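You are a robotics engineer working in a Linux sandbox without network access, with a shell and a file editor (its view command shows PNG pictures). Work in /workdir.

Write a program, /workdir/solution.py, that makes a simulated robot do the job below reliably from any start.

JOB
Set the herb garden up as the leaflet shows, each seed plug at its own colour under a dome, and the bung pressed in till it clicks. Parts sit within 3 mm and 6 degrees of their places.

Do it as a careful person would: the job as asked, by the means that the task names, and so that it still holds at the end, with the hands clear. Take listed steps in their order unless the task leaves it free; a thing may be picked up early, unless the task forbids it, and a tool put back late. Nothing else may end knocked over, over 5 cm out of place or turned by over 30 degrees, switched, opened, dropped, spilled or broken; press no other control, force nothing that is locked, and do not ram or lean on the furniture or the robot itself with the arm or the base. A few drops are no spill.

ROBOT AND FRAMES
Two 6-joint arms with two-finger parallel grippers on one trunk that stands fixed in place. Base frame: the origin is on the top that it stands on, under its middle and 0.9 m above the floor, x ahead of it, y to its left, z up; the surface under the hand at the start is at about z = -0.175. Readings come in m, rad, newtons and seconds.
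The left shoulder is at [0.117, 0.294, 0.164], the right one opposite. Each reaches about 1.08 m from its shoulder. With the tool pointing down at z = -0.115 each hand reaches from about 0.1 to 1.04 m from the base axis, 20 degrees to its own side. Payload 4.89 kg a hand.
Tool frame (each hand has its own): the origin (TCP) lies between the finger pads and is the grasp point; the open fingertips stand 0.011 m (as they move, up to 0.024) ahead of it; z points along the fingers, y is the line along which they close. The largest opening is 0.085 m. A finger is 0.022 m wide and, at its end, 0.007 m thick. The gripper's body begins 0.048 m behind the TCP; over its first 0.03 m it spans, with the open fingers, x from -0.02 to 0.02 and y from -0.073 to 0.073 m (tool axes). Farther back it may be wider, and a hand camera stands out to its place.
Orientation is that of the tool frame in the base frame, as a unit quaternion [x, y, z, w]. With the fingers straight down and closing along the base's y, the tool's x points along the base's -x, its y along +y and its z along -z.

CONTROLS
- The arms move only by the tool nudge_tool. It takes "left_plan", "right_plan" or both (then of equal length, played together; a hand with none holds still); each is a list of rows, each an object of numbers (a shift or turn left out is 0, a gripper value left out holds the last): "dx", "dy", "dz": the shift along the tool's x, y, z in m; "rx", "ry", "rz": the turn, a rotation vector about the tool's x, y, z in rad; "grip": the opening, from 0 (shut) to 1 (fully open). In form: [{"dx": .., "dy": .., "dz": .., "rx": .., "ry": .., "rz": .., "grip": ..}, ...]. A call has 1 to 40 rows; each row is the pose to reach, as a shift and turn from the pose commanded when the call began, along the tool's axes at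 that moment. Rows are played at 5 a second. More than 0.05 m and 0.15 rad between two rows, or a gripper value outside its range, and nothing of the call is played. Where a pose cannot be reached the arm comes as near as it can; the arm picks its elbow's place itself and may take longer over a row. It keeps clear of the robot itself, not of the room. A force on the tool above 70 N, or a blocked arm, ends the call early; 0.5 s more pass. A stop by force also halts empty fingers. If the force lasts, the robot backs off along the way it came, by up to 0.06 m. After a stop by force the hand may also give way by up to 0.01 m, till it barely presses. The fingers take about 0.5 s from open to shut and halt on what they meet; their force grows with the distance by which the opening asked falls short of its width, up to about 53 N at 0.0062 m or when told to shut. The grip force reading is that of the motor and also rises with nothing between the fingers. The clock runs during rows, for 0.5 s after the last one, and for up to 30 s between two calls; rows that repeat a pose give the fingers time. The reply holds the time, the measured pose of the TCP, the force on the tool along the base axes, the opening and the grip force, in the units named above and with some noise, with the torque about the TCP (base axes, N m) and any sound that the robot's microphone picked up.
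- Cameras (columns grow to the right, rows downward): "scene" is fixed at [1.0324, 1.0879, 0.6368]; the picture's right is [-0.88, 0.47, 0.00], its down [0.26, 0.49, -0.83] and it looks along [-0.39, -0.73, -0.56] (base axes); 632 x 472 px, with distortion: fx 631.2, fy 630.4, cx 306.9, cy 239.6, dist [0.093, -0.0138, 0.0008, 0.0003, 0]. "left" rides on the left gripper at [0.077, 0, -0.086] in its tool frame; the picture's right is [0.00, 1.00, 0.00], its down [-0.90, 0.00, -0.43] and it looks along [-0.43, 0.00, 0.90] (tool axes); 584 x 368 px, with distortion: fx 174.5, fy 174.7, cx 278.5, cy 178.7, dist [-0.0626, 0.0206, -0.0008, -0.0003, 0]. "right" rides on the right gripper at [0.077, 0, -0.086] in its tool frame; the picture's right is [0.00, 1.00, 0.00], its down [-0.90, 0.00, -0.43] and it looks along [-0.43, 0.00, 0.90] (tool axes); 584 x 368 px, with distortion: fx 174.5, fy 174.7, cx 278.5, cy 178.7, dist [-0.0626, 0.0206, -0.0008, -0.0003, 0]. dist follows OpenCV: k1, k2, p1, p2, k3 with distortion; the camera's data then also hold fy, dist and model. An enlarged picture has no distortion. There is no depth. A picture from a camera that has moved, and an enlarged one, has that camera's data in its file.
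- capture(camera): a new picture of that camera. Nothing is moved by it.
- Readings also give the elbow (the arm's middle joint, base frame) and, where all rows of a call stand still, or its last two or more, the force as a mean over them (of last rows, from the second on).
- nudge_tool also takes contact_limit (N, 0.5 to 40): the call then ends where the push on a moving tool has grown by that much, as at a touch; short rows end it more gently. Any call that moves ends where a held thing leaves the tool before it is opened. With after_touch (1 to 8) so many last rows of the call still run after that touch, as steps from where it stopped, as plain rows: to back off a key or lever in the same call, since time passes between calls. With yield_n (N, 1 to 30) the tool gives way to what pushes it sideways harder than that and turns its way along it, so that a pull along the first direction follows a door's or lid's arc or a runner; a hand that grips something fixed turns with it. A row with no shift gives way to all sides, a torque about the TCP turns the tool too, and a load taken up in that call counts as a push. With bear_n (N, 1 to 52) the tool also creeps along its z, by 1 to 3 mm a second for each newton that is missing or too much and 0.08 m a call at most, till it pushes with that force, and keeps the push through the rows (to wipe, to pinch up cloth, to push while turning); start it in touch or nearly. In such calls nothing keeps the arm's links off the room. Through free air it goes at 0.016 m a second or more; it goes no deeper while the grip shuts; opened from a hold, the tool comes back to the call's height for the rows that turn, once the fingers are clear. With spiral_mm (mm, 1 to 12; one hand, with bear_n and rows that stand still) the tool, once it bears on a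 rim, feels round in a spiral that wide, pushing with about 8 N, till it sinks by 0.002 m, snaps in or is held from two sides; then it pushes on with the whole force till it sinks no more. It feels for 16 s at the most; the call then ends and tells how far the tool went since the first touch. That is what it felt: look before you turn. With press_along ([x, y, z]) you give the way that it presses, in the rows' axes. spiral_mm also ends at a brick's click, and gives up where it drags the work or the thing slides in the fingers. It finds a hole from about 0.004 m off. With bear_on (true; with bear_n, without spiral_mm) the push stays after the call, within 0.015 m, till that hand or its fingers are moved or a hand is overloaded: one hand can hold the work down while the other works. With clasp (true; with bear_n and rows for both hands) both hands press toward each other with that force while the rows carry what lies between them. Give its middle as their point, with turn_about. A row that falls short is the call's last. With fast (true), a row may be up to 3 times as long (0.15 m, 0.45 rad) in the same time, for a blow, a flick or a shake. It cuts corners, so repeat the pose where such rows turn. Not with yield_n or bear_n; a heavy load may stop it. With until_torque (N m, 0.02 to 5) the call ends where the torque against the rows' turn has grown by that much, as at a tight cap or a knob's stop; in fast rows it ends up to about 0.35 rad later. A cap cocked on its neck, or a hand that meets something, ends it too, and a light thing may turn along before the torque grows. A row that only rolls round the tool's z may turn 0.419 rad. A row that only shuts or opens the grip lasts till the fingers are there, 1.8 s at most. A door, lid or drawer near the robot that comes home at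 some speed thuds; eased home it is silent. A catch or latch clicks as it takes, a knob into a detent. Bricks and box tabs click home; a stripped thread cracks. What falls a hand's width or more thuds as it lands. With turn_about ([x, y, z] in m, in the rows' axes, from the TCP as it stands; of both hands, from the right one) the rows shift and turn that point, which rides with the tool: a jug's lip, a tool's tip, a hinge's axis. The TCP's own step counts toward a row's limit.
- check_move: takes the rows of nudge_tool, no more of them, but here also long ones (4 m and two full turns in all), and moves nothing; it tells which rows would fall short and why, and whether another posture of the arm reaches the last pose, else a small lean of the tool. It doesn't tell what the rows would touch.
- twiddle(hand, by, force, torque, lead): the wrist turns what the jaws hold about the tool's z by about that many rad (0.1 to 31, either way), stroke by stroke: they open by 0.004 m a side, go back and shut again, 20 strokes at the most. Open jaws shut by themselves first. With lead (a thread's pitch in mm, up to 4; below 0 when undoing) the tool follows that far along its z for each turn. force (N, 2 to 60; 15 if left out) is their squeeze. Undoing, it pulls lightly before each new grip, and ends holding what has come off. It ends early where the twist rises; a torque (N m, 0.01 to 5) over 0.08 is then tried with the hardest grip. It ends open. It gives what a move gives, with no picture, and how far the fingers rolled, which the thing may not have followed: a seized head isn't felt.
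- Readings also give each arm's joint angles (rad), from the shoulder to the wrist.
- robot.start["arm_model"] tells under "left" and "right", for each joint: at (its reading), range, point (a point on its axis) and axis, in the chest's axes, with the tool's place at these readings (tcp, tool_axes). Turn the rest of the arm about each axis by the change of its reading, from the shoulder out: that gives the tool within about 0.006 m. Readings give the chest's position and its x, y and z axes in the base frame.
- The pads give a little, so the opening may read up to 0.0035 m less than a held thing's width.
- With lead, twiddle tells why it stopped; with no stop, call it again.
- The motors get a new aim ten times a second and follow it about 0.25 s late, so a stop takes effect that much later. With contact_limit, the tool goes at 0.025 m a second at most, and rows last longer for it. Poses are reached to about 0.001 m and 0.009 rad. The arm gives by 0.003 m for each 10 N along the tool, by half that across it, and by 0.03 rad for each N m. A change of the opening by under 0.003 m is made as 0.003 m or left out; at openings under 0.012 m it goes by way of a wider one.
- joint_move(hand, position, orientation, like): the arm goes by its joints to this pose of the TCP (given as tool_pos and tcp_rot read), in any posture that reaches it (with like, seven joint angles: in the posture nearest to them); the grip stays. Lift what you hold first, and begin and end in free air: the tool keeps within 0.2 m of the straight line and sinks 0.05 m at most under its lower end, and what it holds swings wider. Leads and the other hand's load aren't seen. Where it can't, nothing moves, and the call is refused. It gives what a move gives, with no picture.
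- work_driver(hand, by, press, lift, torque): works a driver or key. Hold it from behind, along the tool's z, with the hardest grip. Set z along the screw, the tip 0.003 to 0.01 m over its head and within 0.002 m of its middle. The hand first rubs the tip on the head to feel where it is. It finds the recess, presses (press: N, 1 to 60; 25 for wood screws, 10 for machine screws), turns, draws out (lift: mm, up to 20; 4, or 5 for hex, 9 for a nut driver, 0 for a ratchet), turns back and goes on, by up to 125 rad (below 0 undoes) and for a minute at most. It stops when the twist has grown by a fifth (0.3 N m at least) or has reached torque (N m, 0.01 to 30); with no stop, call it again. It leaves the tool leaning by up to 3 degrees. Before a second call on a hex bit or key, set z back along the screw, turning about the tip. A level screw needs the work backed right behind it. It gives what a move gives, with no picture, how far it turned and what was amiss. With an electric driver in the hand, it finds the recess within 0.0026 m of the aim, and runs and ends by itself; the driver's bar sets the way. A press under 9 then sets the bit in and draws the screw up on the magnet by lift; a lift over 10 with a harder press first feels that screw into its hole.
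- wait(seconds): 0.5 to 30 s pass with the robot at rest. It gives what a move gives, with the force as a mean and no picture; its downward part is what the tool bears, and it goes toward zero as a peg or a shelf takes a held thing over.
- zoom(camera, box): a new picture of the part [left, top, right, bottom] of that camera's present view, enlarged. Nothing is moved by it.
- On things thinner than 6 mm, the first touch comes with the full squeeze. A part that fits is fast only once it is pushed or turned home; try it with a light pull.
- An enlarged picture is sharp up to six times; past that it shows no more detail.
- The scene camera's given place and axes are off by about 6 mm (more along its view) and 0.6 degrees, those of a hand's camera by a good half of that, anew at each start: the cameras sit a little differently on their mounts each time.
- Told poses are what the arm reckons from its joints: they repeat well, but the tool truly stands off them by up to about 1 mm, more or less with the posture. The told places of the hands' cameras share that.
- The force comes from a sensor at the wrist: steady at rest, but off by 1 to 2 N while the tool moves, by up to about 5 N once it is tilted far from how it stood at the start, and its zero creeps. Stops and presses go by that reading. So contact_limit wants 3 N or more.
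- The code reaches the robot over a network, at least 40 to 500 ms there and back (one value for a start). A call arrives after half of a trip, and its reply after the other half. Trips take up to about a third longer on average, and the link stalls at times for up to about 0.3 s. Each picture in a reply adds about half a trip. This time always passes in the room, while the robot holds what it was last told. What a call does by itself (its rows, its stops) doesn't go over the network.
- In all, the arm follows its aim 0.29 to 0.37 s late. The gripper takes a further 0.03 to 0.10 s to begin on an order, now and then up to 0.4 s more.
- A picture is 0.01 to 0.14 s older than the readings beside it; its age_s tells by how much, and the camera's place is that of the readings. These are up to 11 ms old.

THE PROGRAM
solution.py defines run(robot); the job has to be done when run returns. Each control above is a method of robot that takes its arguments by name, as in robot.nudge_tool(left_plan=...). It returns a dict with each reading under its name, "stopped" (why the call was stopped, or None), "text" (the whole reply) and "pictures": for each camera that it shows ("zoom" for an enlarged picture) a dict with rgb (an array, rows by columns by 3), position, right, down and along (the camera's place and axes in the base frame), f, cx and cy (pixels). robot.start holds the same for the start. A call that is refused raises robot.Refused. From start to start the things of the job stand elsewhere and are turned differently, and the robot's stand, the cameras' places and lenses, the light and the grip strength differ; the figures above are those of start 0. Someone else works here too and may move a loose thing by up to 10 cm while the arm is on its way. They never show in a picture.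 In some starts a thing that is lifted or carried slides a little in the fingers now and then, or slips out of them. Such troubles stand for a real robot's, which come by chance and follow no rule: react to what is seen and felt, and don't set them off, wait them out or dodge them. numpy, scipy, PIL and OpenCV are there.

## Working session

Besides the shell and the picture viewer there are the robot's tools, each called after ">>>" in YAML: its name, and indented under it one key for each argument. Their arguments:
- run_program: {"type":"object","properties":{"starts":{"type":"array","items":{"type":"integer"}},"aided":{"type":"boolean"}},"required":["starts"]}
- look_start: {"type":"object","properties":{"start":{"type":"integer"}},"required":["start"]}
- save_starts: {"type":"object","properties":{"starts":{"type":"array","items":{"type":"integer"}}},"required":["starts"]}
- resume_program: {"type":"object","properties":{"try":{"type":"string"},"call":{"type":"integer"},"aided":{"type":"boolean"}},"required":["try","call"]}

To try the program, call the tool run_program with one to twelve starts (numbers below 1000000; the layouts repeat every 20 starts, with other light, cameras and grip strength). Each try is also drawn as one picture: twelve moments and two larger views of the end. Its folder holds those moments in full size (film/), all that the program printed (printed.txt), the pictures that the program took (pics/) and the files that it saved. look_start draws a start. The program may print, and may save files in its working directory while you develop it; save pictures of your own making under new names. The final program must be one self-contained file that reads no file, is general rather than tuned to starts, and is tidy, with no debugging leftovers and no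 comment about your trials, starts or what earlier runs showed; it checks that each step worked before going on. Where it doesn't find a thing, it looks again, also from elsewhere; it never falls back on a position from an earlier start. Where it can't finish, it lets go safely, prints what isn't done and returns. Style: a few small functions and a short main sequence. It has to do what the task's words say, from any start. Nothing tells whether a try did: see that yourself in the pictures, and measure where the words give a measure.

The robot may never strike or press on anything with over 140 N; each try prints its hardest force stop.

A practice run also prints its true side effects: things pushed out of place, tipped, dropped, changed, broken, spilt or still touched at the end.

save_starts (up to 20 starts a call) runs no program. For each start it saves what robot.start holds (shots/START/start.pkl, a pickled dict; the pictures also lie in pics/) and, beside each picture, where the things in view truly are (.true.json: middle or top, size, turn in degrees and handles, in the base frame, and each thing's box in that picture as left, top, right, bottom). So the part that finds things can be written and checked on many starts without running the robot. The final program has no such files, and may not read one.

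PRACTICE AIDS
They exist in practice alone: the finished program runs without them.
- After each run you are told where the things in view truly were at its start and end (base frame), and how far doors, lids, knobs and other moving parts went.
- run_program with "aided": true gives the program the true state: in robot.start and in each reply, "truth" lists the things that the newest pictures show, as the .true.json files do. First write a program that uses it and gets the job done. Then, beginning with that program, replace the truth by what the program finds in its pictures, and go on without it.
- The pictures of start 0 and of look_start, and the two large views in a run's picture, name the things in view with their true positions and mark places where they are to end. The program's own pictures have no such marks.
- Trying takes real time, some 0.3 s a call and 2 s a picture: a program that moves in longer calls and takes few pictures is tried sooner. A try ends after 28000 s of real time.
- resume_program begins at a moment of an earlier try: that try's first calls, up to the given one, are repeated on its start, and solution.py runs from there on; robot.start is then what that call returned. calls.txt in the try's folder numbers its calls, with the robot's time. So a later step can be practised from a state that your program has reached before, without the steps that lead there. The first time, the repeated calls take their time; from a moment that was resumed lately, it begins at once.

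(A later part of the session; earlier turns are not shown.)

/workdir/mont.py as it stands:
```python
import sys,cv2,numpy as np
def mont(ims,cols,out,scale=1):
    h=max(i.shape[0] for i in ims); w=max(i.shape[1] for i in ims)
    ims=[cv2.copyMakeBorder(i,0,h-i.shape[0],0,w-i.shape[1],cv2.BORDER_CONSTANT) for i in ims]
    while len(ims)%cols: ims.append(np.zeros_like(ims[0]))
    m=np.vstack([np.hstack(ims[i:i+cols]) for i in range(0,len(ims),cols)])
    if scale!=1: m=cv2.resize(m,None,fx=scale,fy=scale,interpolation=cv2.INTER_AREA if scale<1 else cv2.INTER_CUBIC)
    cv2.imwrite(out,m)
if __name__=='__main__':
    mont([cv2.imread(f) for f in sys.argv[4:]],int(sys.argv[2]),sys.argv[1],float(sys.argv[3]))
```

View /workdir/v/a.png

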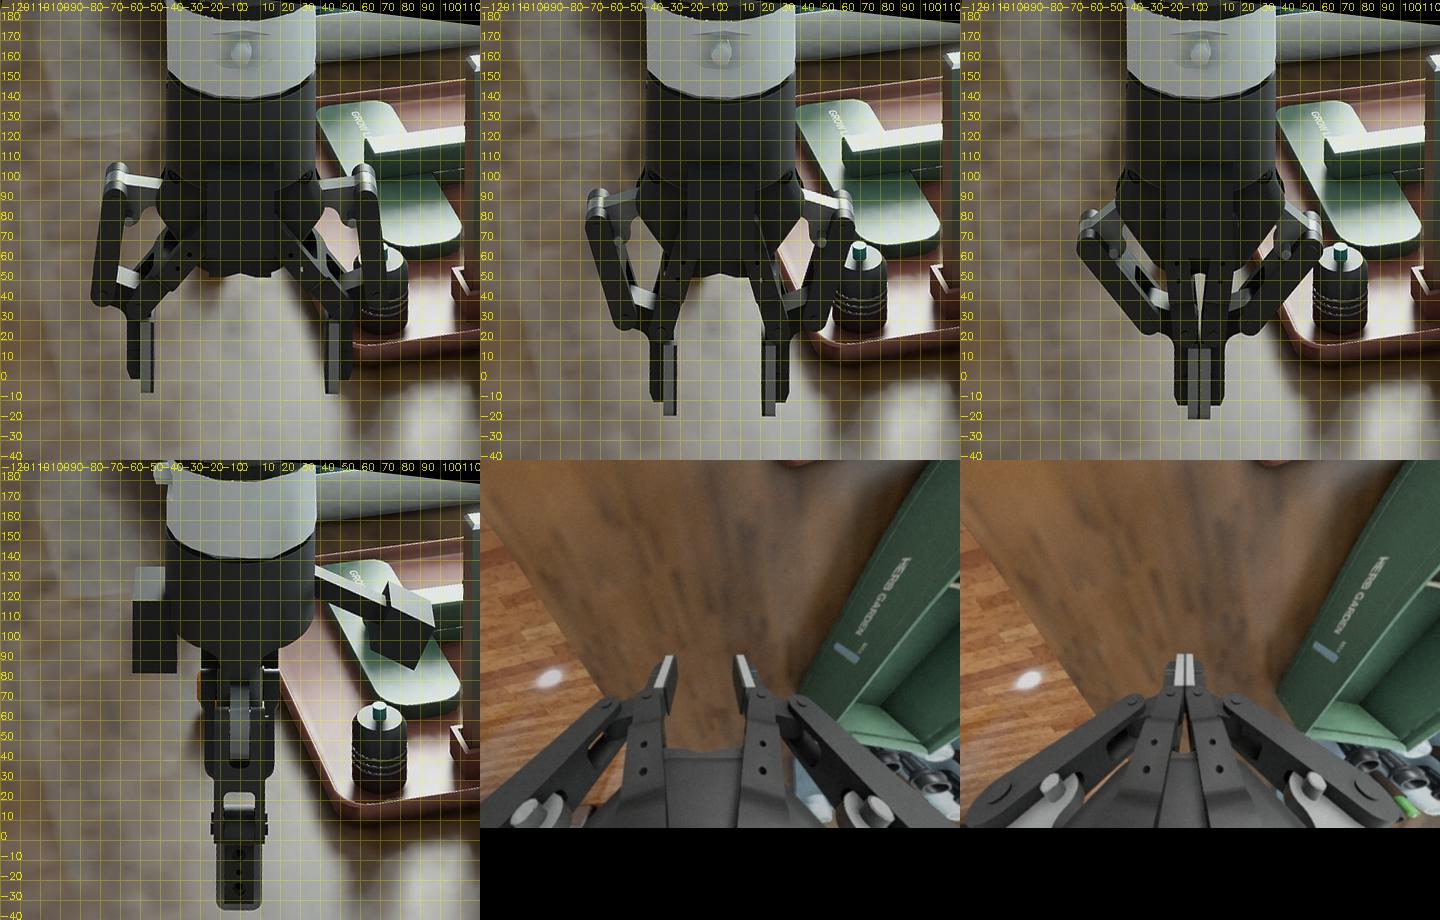

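```bash
cd /workdir && ls -la && cat geo.py && cat explore_base.py && cat armtest.py
```

```text
total 92
drwxr-xr-x  7 agent agent 4096 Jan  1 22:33 .
drwxr-xr-x 22 root  root  4096 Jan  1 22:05 ..
-rw-r--r--  1 agent agent 1811 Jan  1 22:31 armtest.py
-rw-r--r--  1 agent agent 1040 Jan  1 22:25 cal1.pkl
-rw-r--r--  1 agent agent 2796 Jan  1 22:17 explore_base.py
-rw-r--r--  1 agent agent 5623 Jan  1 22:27 geo.py
-rw-r--r--  1 agent agent  586 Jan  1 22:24 m1.py
-rw-r--r--  1 agent agent 1831 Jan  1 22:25 m2.py
-rw-r--r--  1 agent agent 1777 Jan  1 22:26 m3.py
-rw-r--r--  1 agent agent 2589 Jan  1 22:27 m4.py
-rw-r--r--  1 agent agent 1496 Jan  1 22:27 m5.py
-rw-r--r--  1 agent agent 1178 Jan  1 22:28 m6.py
-rw-r--r--  1 agent agent  391 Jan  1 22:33 m7.py
-rw-r--r--  1 agent agent  617 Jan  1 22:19 mont.py
drwxr-xr-x  2 agent agent 4096 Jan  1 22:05 pics
drwxr-xr-x  7 agent agent 4096 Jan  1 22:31 runs
drwxr-xr-x 22 agent agent 4096 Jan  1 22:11 shots
-rw-r--r--  1 agent agent 4411 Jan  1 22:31 solution.py
drwxr-xr-x  3 agent agent 4096 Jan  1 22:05 start0
drwxr-xr-x  2 agent agent 4096 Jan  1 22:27 v
import numpy as np, cv2, pickle
from scipy.spatial.transform import Rotation as Rot
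from scipy.optimize import least_squares
from mont import mont
def rv(w): return Rot.from_rotvec(w).as_matrix()
def Rz(a): return rv([0,0,a])
class V:
    def __init__(s,pic,cal=np.zeros(6)):
        s.pic=pic; s.rgb=pic['rgb']; s.C0=np.array([pic['right'],pic['down'],pic['along']],float).T; s.p0=np.array(pic['position'],float)
        s.f=np.array([pic['f'],pic.get('fy',pic['f'])]); s.c=np.array([pic['cx'],pic['cy']]); s.dist=pic.get('dist')
        s.set(cal)
        s.img=cv2.GaussianBlur(np.sqrt(s.rgb.astype(np.float32))*16,(0,0),0.8)
    def set(s,cal):
        s.p=s.p0+s.C0@cal[:3]; s.C=s.C0@rv(cal[3:6])
    def proj(s,P):
        q=(np.asarray(P)-s.p)@s.C; n=q[...,:2]/np.maximum(q[...,2:],1e-3)
        if s.dist is not None:
            k1,k2,p1,p2,_=s.dist; x,y=n[...,0],n[...,1]; r=x*x+y*y; g=1+k1*r+k2*r*r
            n=np.stack([x*g+2*p1*x*y+p2*(r+2*x*x),y*g+p1*(r+2*y*y)+2*p2*x*y],-1)
        return n*s.f+s.c
    def ray(s,uv):
        n=(np.asarray(uv,float)-s.c)/s.f
        if s.dist is not None: n=cv2.undistortPoints(n.reshape(-1,1,2),np.eye(3),np.array(s.dist)).reshape(n.shape)
        return np.concatenate([n,np.ones(n.shape[:-1]+(1,))],-1)@s.C.T
    def hit(s,uv,z):
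        d=s.ray(uv); return s.p+d*((z-s.p[2])/d[...,2:])
def plane(v,o,ex,ey,rx,ry,res,grid=0.01):
    X,Y=np.meshgrid(np.arange(rx[0],rx[1],res),np.arange(ry[1],ry[0],-res))
    uv=v.proj(np.array(o)+X[...,None]*ex+Y[...,None]*ey).astype(np.float32)
    im=cv2.remap(v.rgb[...,::-1],uv[...,0],uv[...,1],cv2.INTER_CUBIC).copy()
    if grid:
        ov=im.copy()
        for x in np.arange(np.ceil(rx[0]/grid),rx[1]/grid):
            u=int(round((x*grid-rx[0])/res)); cv2.line(ov,(u,0),(u,im.shape[0]),(0,255,255),1); cv2.putText(im,'%d'%round(x*grid*1000),(u+1,10),0,0.33,(0,255,255))
        for y in np.arange(np.ceil(ry[0]/grid),ry[1]/grid):
            u=int(round((ry[1]-y*grid)/res)); cv2.line(ov,(0,u),(im.shape[1],u),(0,255,255),1); cv2.putText(im,'%d'%round(y*grid*1000),(0,u-1),0,0.33,(0,255,255))
        im=cv2.addWeighted(im,0.75,ov,0.25,0)
    return im
def seg(a,b,n=12,m=0.08):
    a,b=np.array(a,float),np.array(b,float); t=np.linspace(m,1-m,n)[:,None]
    return np.hstack([a+t*(b-a),np.tile((b-a)/np.linalg.norm(b-a),(n,1))])
def rect(cx,cy,z,hx,hy,n=12):
    c=[(cx-hx,cy-hy,z),(cx+hx,cy-hy,z),(cx+hx,cy+hy,z),(cx-hx,cy+hy,z)]
    return np.vstack([seg(c[i],c[(i+1)%4],n) for i in range(4)])
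def ring(cx,cy,z,r,n=24):
    a=np.arange(n)*2*np.pi/n
    return np.c_[cx+r*np.cos(a),cy+r*np.sin(a),np.full(n,z),-np.sin(a),np.cos(a),np.zeros(n)]
def put(E,p,R): return np.hstack([E[:,:3]@R.T+p,E[:,3:]@R.T])
def match(v,E,w):
    uv=v.proj(E[:,:3]); t=v.proj(E[:,:3]+1e-4*E[:,3:])-uv; t/=np.linalg.norm(t,axis=1,keepdims=True)+1e-12; n=np.c_[-t[:,1],t[:,0]]
    s=np.arange(-w-1,w+1.01,0.5)
    Q=(uv[:,None,None]+s[None,:,None,None]*n[:,None,None]+np.array([-2,0,2])[None,None,:,None]*t[:,None,None]).astype(np.float32)
    I=cv2.remap(v.img,Q[...,0].reshape(len(E),-1),Q[...,1].reshape(len(E),-1),cv2.INTER_LINEAR,borderMode=cv2.BORDER_REPLICATE).reshape(len(E),len(s),3,3).mean(2)
    g=np.linalg.norm(I[:,2:]-I[:,:-2],axis=2); s=s[1:-1]
    k=np.clip(np.argmax(g*np.exp(-0.5*(s/w)**2),1),1,len(s)-2); i=np.arange(len(E))
    a,b,c=g[i,k-1],g[i,k],g[i,k+1]; d=s[k]+0.5*np.clip(0.5*(a-c)/np.minimum(a-2*b+c,-1e-6),-1,1)
    H,W=v.rgb.shape[:2]
    ok=(b>3)&(uv[:,0]>3)&(uv[:,0]<W-4)&(uv[:,1]>3)&(uv[:,1]<H-4)&((E[:,:3]-v.p)@v.C[:,2]>0.02)
    return uv+d[:,None]*n,n,ok
def draw(v,E,col=(0,0,255),im=None,sc=1):
    if im is None: im=cv2.resize(v.rgb[...,::-1],None,fx=sc,fy=sc,interpolation=cv2.INTER_CUBIC)
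    for u in v.proj(E[:,:3]):
        if abs(u).max()<3000: cv2.circle(im,(int(((u[0]+.5)*sc-.5)*16),int(((u[1]+.5)*sc-.5)*16)),16,col,-1,cv2.LINE_AA,4)
    return im
def fit(views,model,x0,widths,prior=None):
    """model(x)->(cal, list of E per view); x0 dict"""
    keys=list(x0); x=np.array([x0[k] for k in keys],float)
    for w in widths:
        cal,Es=model(dict(zip(keys,x)))
        for v in views: v.set(cal)
        M=[match(v,E,w) for v,E in zip(views,Es)]
        def res(x):
            cal,Es=model(dict(zip(keys,x))); out=[]
            for v,E,(m,n,ok) in zip(views,Es,M):
                v.set(cal); out.append(((v.proj(E[:,:3])-m)*n).sum(1)[ok])
            return np.concatenate(out+[(x-np.array([x0[k] for k in keys]))*20])
        r=least_squares(res,x,loss='cauchy',f_scale=max(0.4,w/6),x_scale=0.001,max_nfev=15); x=r.x
    res(x)
    return dict(zip(keys,x)),r.fun
def lathe(profile,eye,sil,n=36):
    done=[]
    """profile: outer (r,z) from bottom to top. returns all edges, visibility"""
    pr=np.array(profile,float); E=[ring(0,0,z,r,n) for r,z in pr]
    D=np.hypot(*eye[:2]); az=np.arctan2(eye[1],eye[0]); ok=[np.ones(n*len(pr),bool)]
    for (r1,z1),(r2,z2) in zip(pr[:-1],pr[1:]):
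        if len(E) and not sil[len(done)]: done.append(0); continue
        done.append(1)
        c=(r1+(r2-r1)/(z2-z1)*(eye[2]-z1))/D
        for s in(-1,1):
            a=az+s*np.arccos(np.clip(c,-1,1)); u=np.array([np.cos(a),np.sin(a)])
            E.append(seg(np.r_[r1*u,z1],np.r_[r2*u,z2],10)); ok.append(np.full(10,abs(c)<1))
    E=np.vstack(E); d=eye-E[:,:3]; d/=np.linalg.norm(d,axis=1,keepdims=True)
    Q=E[:,None,:3]+d[:,None]*np.linspace(0.0005,0.06,80)[None,:,None]
    rr=np.interp(Q[...,2],pr[:,1]+np.arange(len(pr))*1e-7,pr[:,0],left=0,right=0)
    return E,np.concatenate(ok)&~(np.hypot(Q[...,0],Q[...,1])<rr-0.0002).any(1)
def hide(E,ok):
    E=E.copy(); E[~ok,2]+=5; return E
import numpy as np, json, pickle
from scipy.spatial.transform import Rotation as Rot
DOWN=np.diag([-1.,1.,-1.])
CAMP=np.array([0.077,0,-0.086]); a=np.arcsin(0.431)
CAMR=np.array([[0,1,0],[-np.cos(a),0,-np.sin(a)],[-np.sin(a),0,np.cos(a)]]).T
def Rz(a): return Rot.from_rotvec([0,0,a]).as_matrix()
class X:
    def __init__(s,robot):
        s.r=robot; s.last=robot.start; s.log=[]
    def pose(s,h):
        return np.array(s.last[h+'_tool_pos']),Rot.from_quat(s.last[h+'_tcp_rot']).as_matrix()
    def move(s,h,p,R,grip=None,step=0.04,hold=2,**kw):
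        p0,R0=s.pose(h); d=R0.T@(np.array(p)-p0); w=Rot.from_matrix(R0.T@R).as_rotvec()
        n=int(max(1,np.ceil(np.linalg.norm(d)/step),np.ceil(np.linalg.norm(w)/0.14)))
        n=min(n,40-hold)
        rows=[]
        for k in list(range(1,n+1))+[n]*hold:
            row=dict(zip(['dx','dy','dz','rx','ry','rz'],map(float,np.r_[d,w]*k/n)))
            if grip is not None: row['grip']=grip
            rows.append(row)
        s.last=s.r.nudge_tool(**{h+'_plan':rows},**kw)
        p1,R1=s.pose(h)
        extra=[k for k in s.last if not k.startswith(('left_','right_','chest')) and k not in('t','text','stopped','pictures','truth') and 'joints allow' not in k]
        print(h,'err mm',((p1-p)*1000).round(1),'deg',np.degrees(Rot.from_matrix(R1@R.T).as_rotvec()).round(2),'q',s.last[h+'_joint angles'],'F',s.last[h+'_wrist_force'],'open',s.last[h+'_opening'],s.last[h+'_grip_force'],s.last['stopped'],extra)
        return s.last
    def grip(s,h,g):
        s.last=s.r.nudge_tool(**{h+'_plan':[{'grip':g}]*3})
        print(h,'grip',g,s.last[h+'_opening'],s.last[h+'_grip_force'],s.last[h+'_wrist_force'])
    def view(s,h,target,dist,yaw,tilt):
        """camera at dist from target; tilt = angle of the line of sight from vertical (positive: camera on its own side)"""
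        los=Rz(yaw)@np.array([np.sin(tilt),0,-np.cos(tilt)])
        lean=max(0,tilt-0.35)
        R=Rz(yaw)@Rot.from_rotvec([0,-lean,0]).as_matrix()@DOWN
        s.move(h,np.array(target)-los*dist-R@CAMP,R)
    def zoom(s,h,target,radius,tag=''):
        p,R=s.pose(h); c=(R@CAMR).T@(np.array(target)-(p+R@CAMP))
        u,v=278.5+174.5*c[0]/c[2],178.7+174.7*c[1]/c[2]; r=174.5*radius/c[2]*np.linalg.norm(c)/c[2]
        w,hh=r*584/368,r
        box=[max(0,u-w),max(0,v-hh),min(584,u+w),min(368,v+hh)]
        z=s.r.zoom(camera=h,box=[int(round(b)) for b in box])
        s.log.append(dict(tag=tag,hand=h,pic=z['pictures']['zoom'],truth=z.get('truth'),pose=(p,R),opening=s.last[h+'_opening']))
        return z
    def cap(s,h,tag=''):
        z=s.r.capture(camera=h)
        s.log.append(dict(tag=tag,hand=h,pic=z['pictures'][h],truth=z.get('truth'),pose=s.pose(h) if h!='scene' else None))
        return z
    def save(s): pickle.dump(s.log,open('log.pkl','wb'))
from geo import *
def posture(base,side,p,R):
    """side=+1 left, -1 right. returns joints points and roll"""
    up=np.array([0,0,1.]); W=p-0.242*R[:,2]; d=W-base
    a=np.arctan2(d[1],d[0])+side*np.arcsin(0.1333/np.hypot(d[0],d[1]))
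    out=np.array([np.cos(a),np.sin(a),0]); n=side*np.array([np.sin(a),-np.cos(a),0])
    link=side*np.cross(n,R[:,2]); link/=np.linalg.norm(link)
    W1=W-0.1*link; r,h=(W1-base)@out,W1[2]-base[2]; D=np.hypot(r,h)
    e=np.arctan2(h,r)+np.arccos((D*D+.425**2-.392**2)/(2*D*.425))
    el=base+.425*(np.cos(e)*out+np.sin(e)*up)
    roll=np.arctan2(link@R[:,1],-link@R[:,0])
    return dict(a=a,n=n,W=W,W1=W1,el=el,roll=roll,link=link)
def spheres(base,side,p,R,op=0.085):
    q=posture(base,side,p,R); n=q['n']; F=q['W1']-0.127*n
    caps=[(base-[0,0,.16],base,.065),(base,base+.15*n,.062),(base+.138*n,q['el']+.138*n,.058),(q['el']+.15*n,q['el'],.06),(q['el']+.007*n,F,.042),(F-.02*n,q['W1']+.012*n,.042),(q['W1']-.012*q['link'],q['W'],.042),(q['W']-.012*R[:,2],p-.09*R[:,2],.042),(p+R@[.04,0,-.11],p+R@[.08,0,-.098],.03)]
    return caps,q
if __name__=='__main__':
  ims=[]
  for i in (0,12):
    d=pickle.load(open(f'shots/{i}/start.pkl','rb')); v=V(d['pictures']['scene']); im=v.rgb[...,::-1].copy()
    for h,s in(('left',1),('right',-1)):
        caps,q=spheres(np.array([.06,.42*s,.164]),s,np.array(d[h+'_tool_pos']),Rot.from_quat(d[h+'_tcp_rot']).as_matrix())
        print(h,q['a'].round(3),q['roll'].round(3),(q['el']+0.007*q['n']).round(3),d[h+'_joint angles'],d[h+'_elbow'])
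        for a,b,r in caps:
            for t in np.linspace(0,1,4):
                P=a+t*(b-a); z=(P-v.p)@v.C[:,2]; u=v.proj(P)
                if z>.1 and abs(u).max()<900: cv2.circle(im,tuple(int(k) for k in u),int(r/z*v.f[0]),(0,0,255),1)
    ims.append(im)
  mont(ims,2,'v/a.png',1.3)
```

View /workdir/start0/pics/000_scene.png

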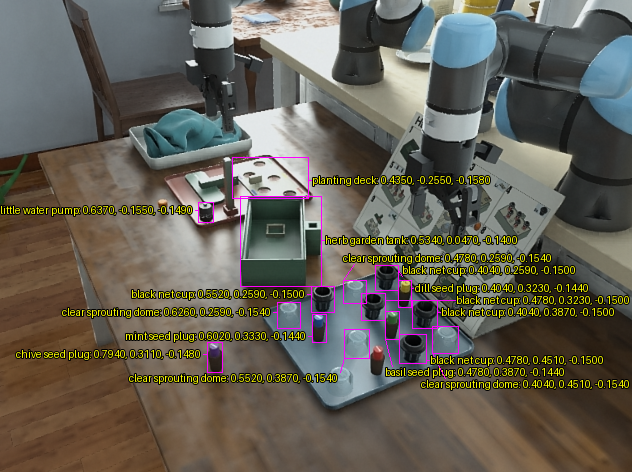

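```bash
cd /workdir && ls runs/*/pics | head -100; cat solution.py | tail -40; python3 -c "
import pickle
for r in ['004_start1','005_start1','006_start0']:
    L=pickle.load(open(f'runs/{r}/log.pkl','rb'))
    print(r,[(i,l['tag'],l['hand']) for i,l in enumerate(L)])
"; cat shots/0/pics/000_scene.true.json | head -60
```

```text
runs/002_start11/pics:
000_left.json
000_left.png
000_right.json
000_right.png
000_scene.json
000_scene.png

runs/003_start1/pics:
000_left.json
000_left.png
000_right.json
000_right.png
000_scene.json
000_scene.png
002_scene.json
002_scene.png
003_zoom.json
003_zoom.png
004_zoom.json
004_zoom.png
005_zoom.json
005_zoom.png
006_zoom.json
006_zoom.png
007_zoom.json
007_zoom.png
008_zoom.json
008_zoom.png
009_zoom.json
009_zoom.png
010_zoom.json
010_zoom.png
011_zoom.json
011_zoom.png
012_zoom.json
012_zoom.png

runs/004_start1/pics:
000_left.json
000_left.png
000_right.json
000_right.png
000_scene.json
000_scene.png
002_zoom.json
002_zoom.png
005_zoom.json
005_zoom.png
007_zoom.json
007_zoom.png
010_zoom.json
010_zoom.png
012_zoom.json
012_zoom.png
015_zoom.json
015_zoom.png
017_zoom.json
017_zoom.png
020_zoom.json
020_zoom.png
022_zoom.json
022_zoom.png
025_zoom.json
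025_zoom.png
027_zoom.json
027_zoom.png
030_zoom.json
030_zoom.png
032_zoom.json
032_zoom.png
035_zoom.json
035_zoom.png
037_zoom.json
037_zoom.png
040_zoom.json
040_zoom.png

runs/005_start1/pics:
000_left.json
000_left.png
000_right.json
000_right.png
000_scene.json
000_scene.png
002_zoom.json
002_zoom.png
005_zoom.json
005_zoom.png
007_zoom.json
007_zoom.png
010_zoom.json
010_zoom.png
012_zoom.json
012_zoom.png
014_zoom.json
014_zoom.png
017_zoom.json
017_zoom.png
019_zoom.json
        print(h,'grip',g,s.last[h+'_opening'],s.last[h+'_grip_force'],s.last[h+'_wrist_force'])
    def view(s,h,target,dist,yaw,tilt):
        """camera at dist from target; tilt = angle of the line of sight from vertical (positive: camera on its own side)"""
        los=Rz(yaw)@np.array([np.sin(tilt),0,-np.cos(tilt)])
        lean=max(0,tilt-0.35)
        R=Rz(yaw)@Rot.from_rotvec([0,-lean,0]).as_matrix()@DOWN
        s.move(h,np.array(target)-los*dist-R@CAMP,R)
    def zoom(s,h,target,radius,tag=''):
        p,R=s.pose(h); c=(R@CAMR).T@(np.array(target)-(p+R@CAMP))
        u,v=278.5+174.5*c[0]/c[2],178.7+174.7*c[1]/c[2]; r=174.5*radius/c[2]*np.linalg.norm(c)/c[2]
        w,hh=r*584/368,r
        box=[max(0,u-w),max(0,v-hh),min(584,u+w),min(368,v+hh)]
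        z=s.r.zoom(camera=h,box=[int(round(b)) for b in box])
        s.log.append(dict(tag=tag,hand=h,pic=z['pictures']['zoom'],truth=z.get('truth'),pose=(p,R),opening=s.last[h+'_opening']))
        return z
    def cap(s,h,tag=''):
        z=s.r.capture(camera=h)
        s.log.append(dict(tag=tag,hand=h,pic=z['pictures'][h],truth=z.get('truth'),pose=s.pose(h) if h!='scene' else None))
        return z
    def save(s): pickle.dump(s.log,open('log.pkl','wb'))
def szoom(x,T,rad,tag):
    p=x.r.start['pictures']['scene']; C=np.array([p['right'],p['down'],p['along']]).T; c=C.T@(np.array(T)-p['position'])
    u,v=p['cx']+p['f']*c[0]/c[2],p['cy']+p['f']*c[1]/c[2]; r=p['f']*rad/c[2]
    z=x.r.zoom(camera='scene',box=[int(k) for k in (max(0,u-r*1.34),max(0,v-r),min(632,u+r*1.34),min(472,v+r))])
    x.log.append(dict(tag=tag,pic=z['pictures']['zoom'],pose=x.pose('right'),opening=x.last['right_opening']))
def run(robot):
    x=X(robot)
    P=np.array([0.76,0.0,-0.08]); d=robot.start['pictures']['scene']['position']-P; az=np.arctan2(d[1],d[0])
    x.move('right',P+[0,0,.15],Rz(az)@DOWN)
    for yaw,g in ((az,1),(az,0.5),(az,0.0),(az-np.pi/2,1)):
        x.move('right',P,Rz(yaw)@DOWN,grip=g,hold=5); szoom(x,P+[0,0,.07],0.11,'g'); x.cap('right','fingers')
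    for g in (1,0.7,0.5,0.3,0.15,0):
        x.move('right',[0.76,0,-0.145],DOWN,grip=g,hold=5)
        r=robot.nudge_tool(right_plan=[{'dz':0.001*i} for i in range(1,25)],contact_limit=4); x.last=r
        print(g,r['right_opening'],r['right_tool_pos'],r['right_wrist_force'],r['stopped'],[k for k in r if not k.startswith(('left','right','chest'))])
        w=robot.wait(seconds=0.5); x.last=w; print('   ',w['right_tool_pos'],w['right_wrist_force'])
        x.move('right',[0.76,0,-0.145],DOWN)
    for rows in ([{'dx':0.1,'dz':-0.2}],[{'dz':-0.3},{'dx':0.55,'dy':-0.35,'dz':-0.3}],[{'dz':-0.3},{'dz':-0.3,'dx':0.28,'dy':0.45}],[{'dz':-0.3},{'dz':-0.3,'dx':0.7,'dy':0.0}],[{'rz':3.0},{'rz':4.0}]):
        c=robot.check_move(right_plan=rows); print({k:v for k,v in c.items() if k not in('truth',)})
    x.save()
004_start1 [(0, 'tank', 'right'), (1, 'tank', 'right'), (2, 'tank', 'right'), (3, 'tank', 'right'), (4, 'tank', 'right'), (5, 'tank', 'right'), (6, 'tank', 'right'), (7, 'deck', 'right'), (8, 'deck', 'right'), (9, 'deck', 'right'), (10, 'deck', 'right'), (11, 'lamp', 'right'), (12, 'lamp', 'right'), (13, 'lamp', 'right'), (14, 'lamp', 'right'), (15, 'lamp', 'right')]
005_start1 [(0, 'cup', 'left'), (1, 'cup', 'left'), (2, 'cup', 'left'), (3, 'cup', 'left'), (4, 'dome', 'left'), (5, 'dome', 'left'), (6, 'dome', 'left'), (7, 'dome', 'left'), (8, 'plug', 'left'), (9, 'plug', 'left'), (10, 'plug', 'left'), (11, 'plug', 'left'), (12, '', 'left'), (13, 'pump', 'right'), (14, 'pump', 'right'), (15, 'pump', 'right'), (16, 'pump', 'right'), (17, 'pump', 'right'), (18, 'bung', 'right'), (19, 'bung', 'right'), (20, 'bung', 'right'), (21, 'bung', 'right'), (22, 'socket', 'right'), (23, 'socket', 'right'), (24, 'socket', 'right'), (25, 'socket', 'right'), (26, 'rim', 'right'), (27, 'rim',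 'right'), (28, 'rim', 'right')]
{"time_s": 0.0, "things": [{"name": "herb garden tank", "centre": [0.534, 0.047, -0.14], "size": [0.252, 0.166, 0.07], "yaw": 63.0, "tilt": 0, "foot_top_z": [-0.175, -0.105], "box": [240, 196, 321, 286]}, {"name": "little water pump", "centre": [0.637, -0.155, -0.149], "size": [0.032, 0.032, 0.043], "yaw": 90.0, "tilt": 0, "foot_top_z": [-0.171, -0.128], "box": [198, 202, 213, 222]}, {"name": "planting deck", "centre": [0.435, -0.255, -0.158], "size": [0.24, 0.12, 0.026], "yaw": 90.0, "tilt": 0, "foot_top_z": [-0.171, -0.145], "box": [232, 157, 308, 198]}, {"name": "black net cup", "centre": [0.404, 0.259, -0.15], "size": [0.045, 0.043, 0.042], "yaw": 90.0, "tilt": 0, "foot_top_z": [-0.171, -0.129], "box": [375, 265, 398, 290]}, {"name": "basil seed plug", "centre": [0.478, 0.387, -0.144], "size": [0.025, 0.025, 0.054], "yaw": 90.0, "tilt": 0, "foot_top_z": [-0.171, -0.117], "box": [385, 311, 399, 339]}, {"name": "clear sprouting dome", "centre": [0.404, 0.451, -0.154], "size": [0.046, 0.043, 0.034], "yaw": 90.0, "tilt": 0, "foot_top_z": [-0.171, -0.137], "box": [432, 326, 458, 353]}, {"name": "black net cup", "centre": [0.404, 0.387, -0.15], "size": [0.045, 0.043, 0.042], "yaw": 90.0, "tilt": 0, "foot_top_z": [-0.171, -0.129], "box": [412, 300, 437, 328]}, {"name": "chive seed plug", "centre": [0.794, 0.311, -0.148], "size": [0.025, 0.025, 0.054], "yaw": 115.0, "tilt": 0, "foot_top_z": [-0.175, -0.121], "box": [207, 342, 222, 372]}, {"name": "clear sprouting dome", "centre": [0.478, 0.259, -0.154], "size": [0.046, 0.043, 0.034], "yaw": 90.0, "tilt": 0, "foot_top_z": [-0.171, -0.137], "box": [343, 280, 366, 303]}, {"name": "black net cup", "centre": [0.478, 0.323, -0.15], "size": [0.045, 0.043, 0.042], "yaw": 90.0, "tilt": 0, "foot_top_z":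 [-0.171, -0.129], "box": [361, 293, 385, 320]}, {"name": "dill seed plug", "centre": [0.404, 0.323, -0.144], "size": [0.025, 0.025, 0.054], "yaw": 90.0, "tilt": 0, "foot_top_z": [-0.171, -0.117], "box": [398, 280, 411, 307]}, {"name": "clear sprouting dome", "centre": [0.552, 0.387, -0.154], "size": [0.046, 0.043, 0.034], "yaw": 90.0, "tilt": 0, "foot_top_z": [-0.171, -0.137], "box": [344, 329, 369, 358]}, {"name": "black net cup", "centre": [0.478, 0.451, -0.15], "size": [0.045, 0.043, 0.042], "yaw": 90.0, "tilt": 0, "foot_top_z": [-0.171, -0.129], "box": [399, 334, 426, 363]}, {"name": "mint seed plug", "centre": [0.602, 0.333, -0.144], "size": [0.025, 0.025, 0.054], "yaw": 104.0, "tilt": 0, "foot_top_z": [-0.171, -0.117], "box": [312, 314, 326, 342]}, {"name": "clear sprouting dome", "centre": [0.626, 0.259, -0.154], "size": [0.046, 0.043, 0.034], "yaw": 90.0, "tilt": 0, "foot_top_z": [-0.171, -0.137], "box": [277, 302, 300, 328]}, {"name": "black net cup", "centre": [0.552, 0.259, -0.15], "size": [0.045, 0.043, 0.042], "yaw": 90.0, "tilt": 0, "foot_top_z": [-0.171, -0.129], "box": [311, 286, 334, 312]}]}Traceback (most recent call last):
  File "<string>", line 5, in <module>
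    print(r,[(i,l['tag'],l['hand']) for i,l in enumerate(L)])
                         ~^^^^^^^^
KeyError: 'hand'
```

```bash
cd /workdir && python3 mont.py v/a.png 2 1.0 start0/pics/000_left.png start0/pics/000_right.png shots/11/pics/000_left.png shots/11/pics/000_right.png
```

```text
(no output)
```

View /workdir/v/a.png

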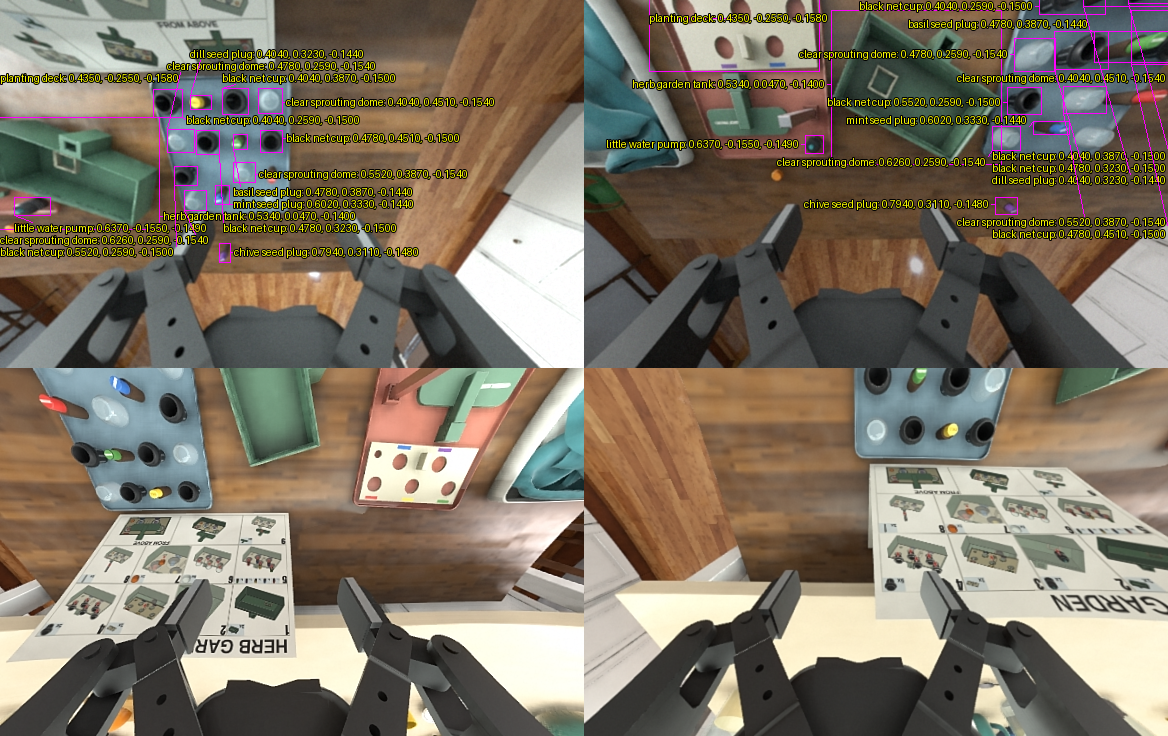

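```bash
cd /workdir && python3 -c "
import pickle
from mont import mont
A=pickle.load(open('runs/004_start1/log.pkl','rb'));B=pickle.load(open('runs/005_start1/log.pkl','rb'))
ims=[l['pic']['rgb'][...,::-1].copy() for l in [A[0],A[3],A[8],A[12],A[14],B[1],B[5],B[9],B[14],B[19],B[23],B[27]]]
mont(ims,3,'v/a.png',0.8)
"
```

```text
(no output)
```

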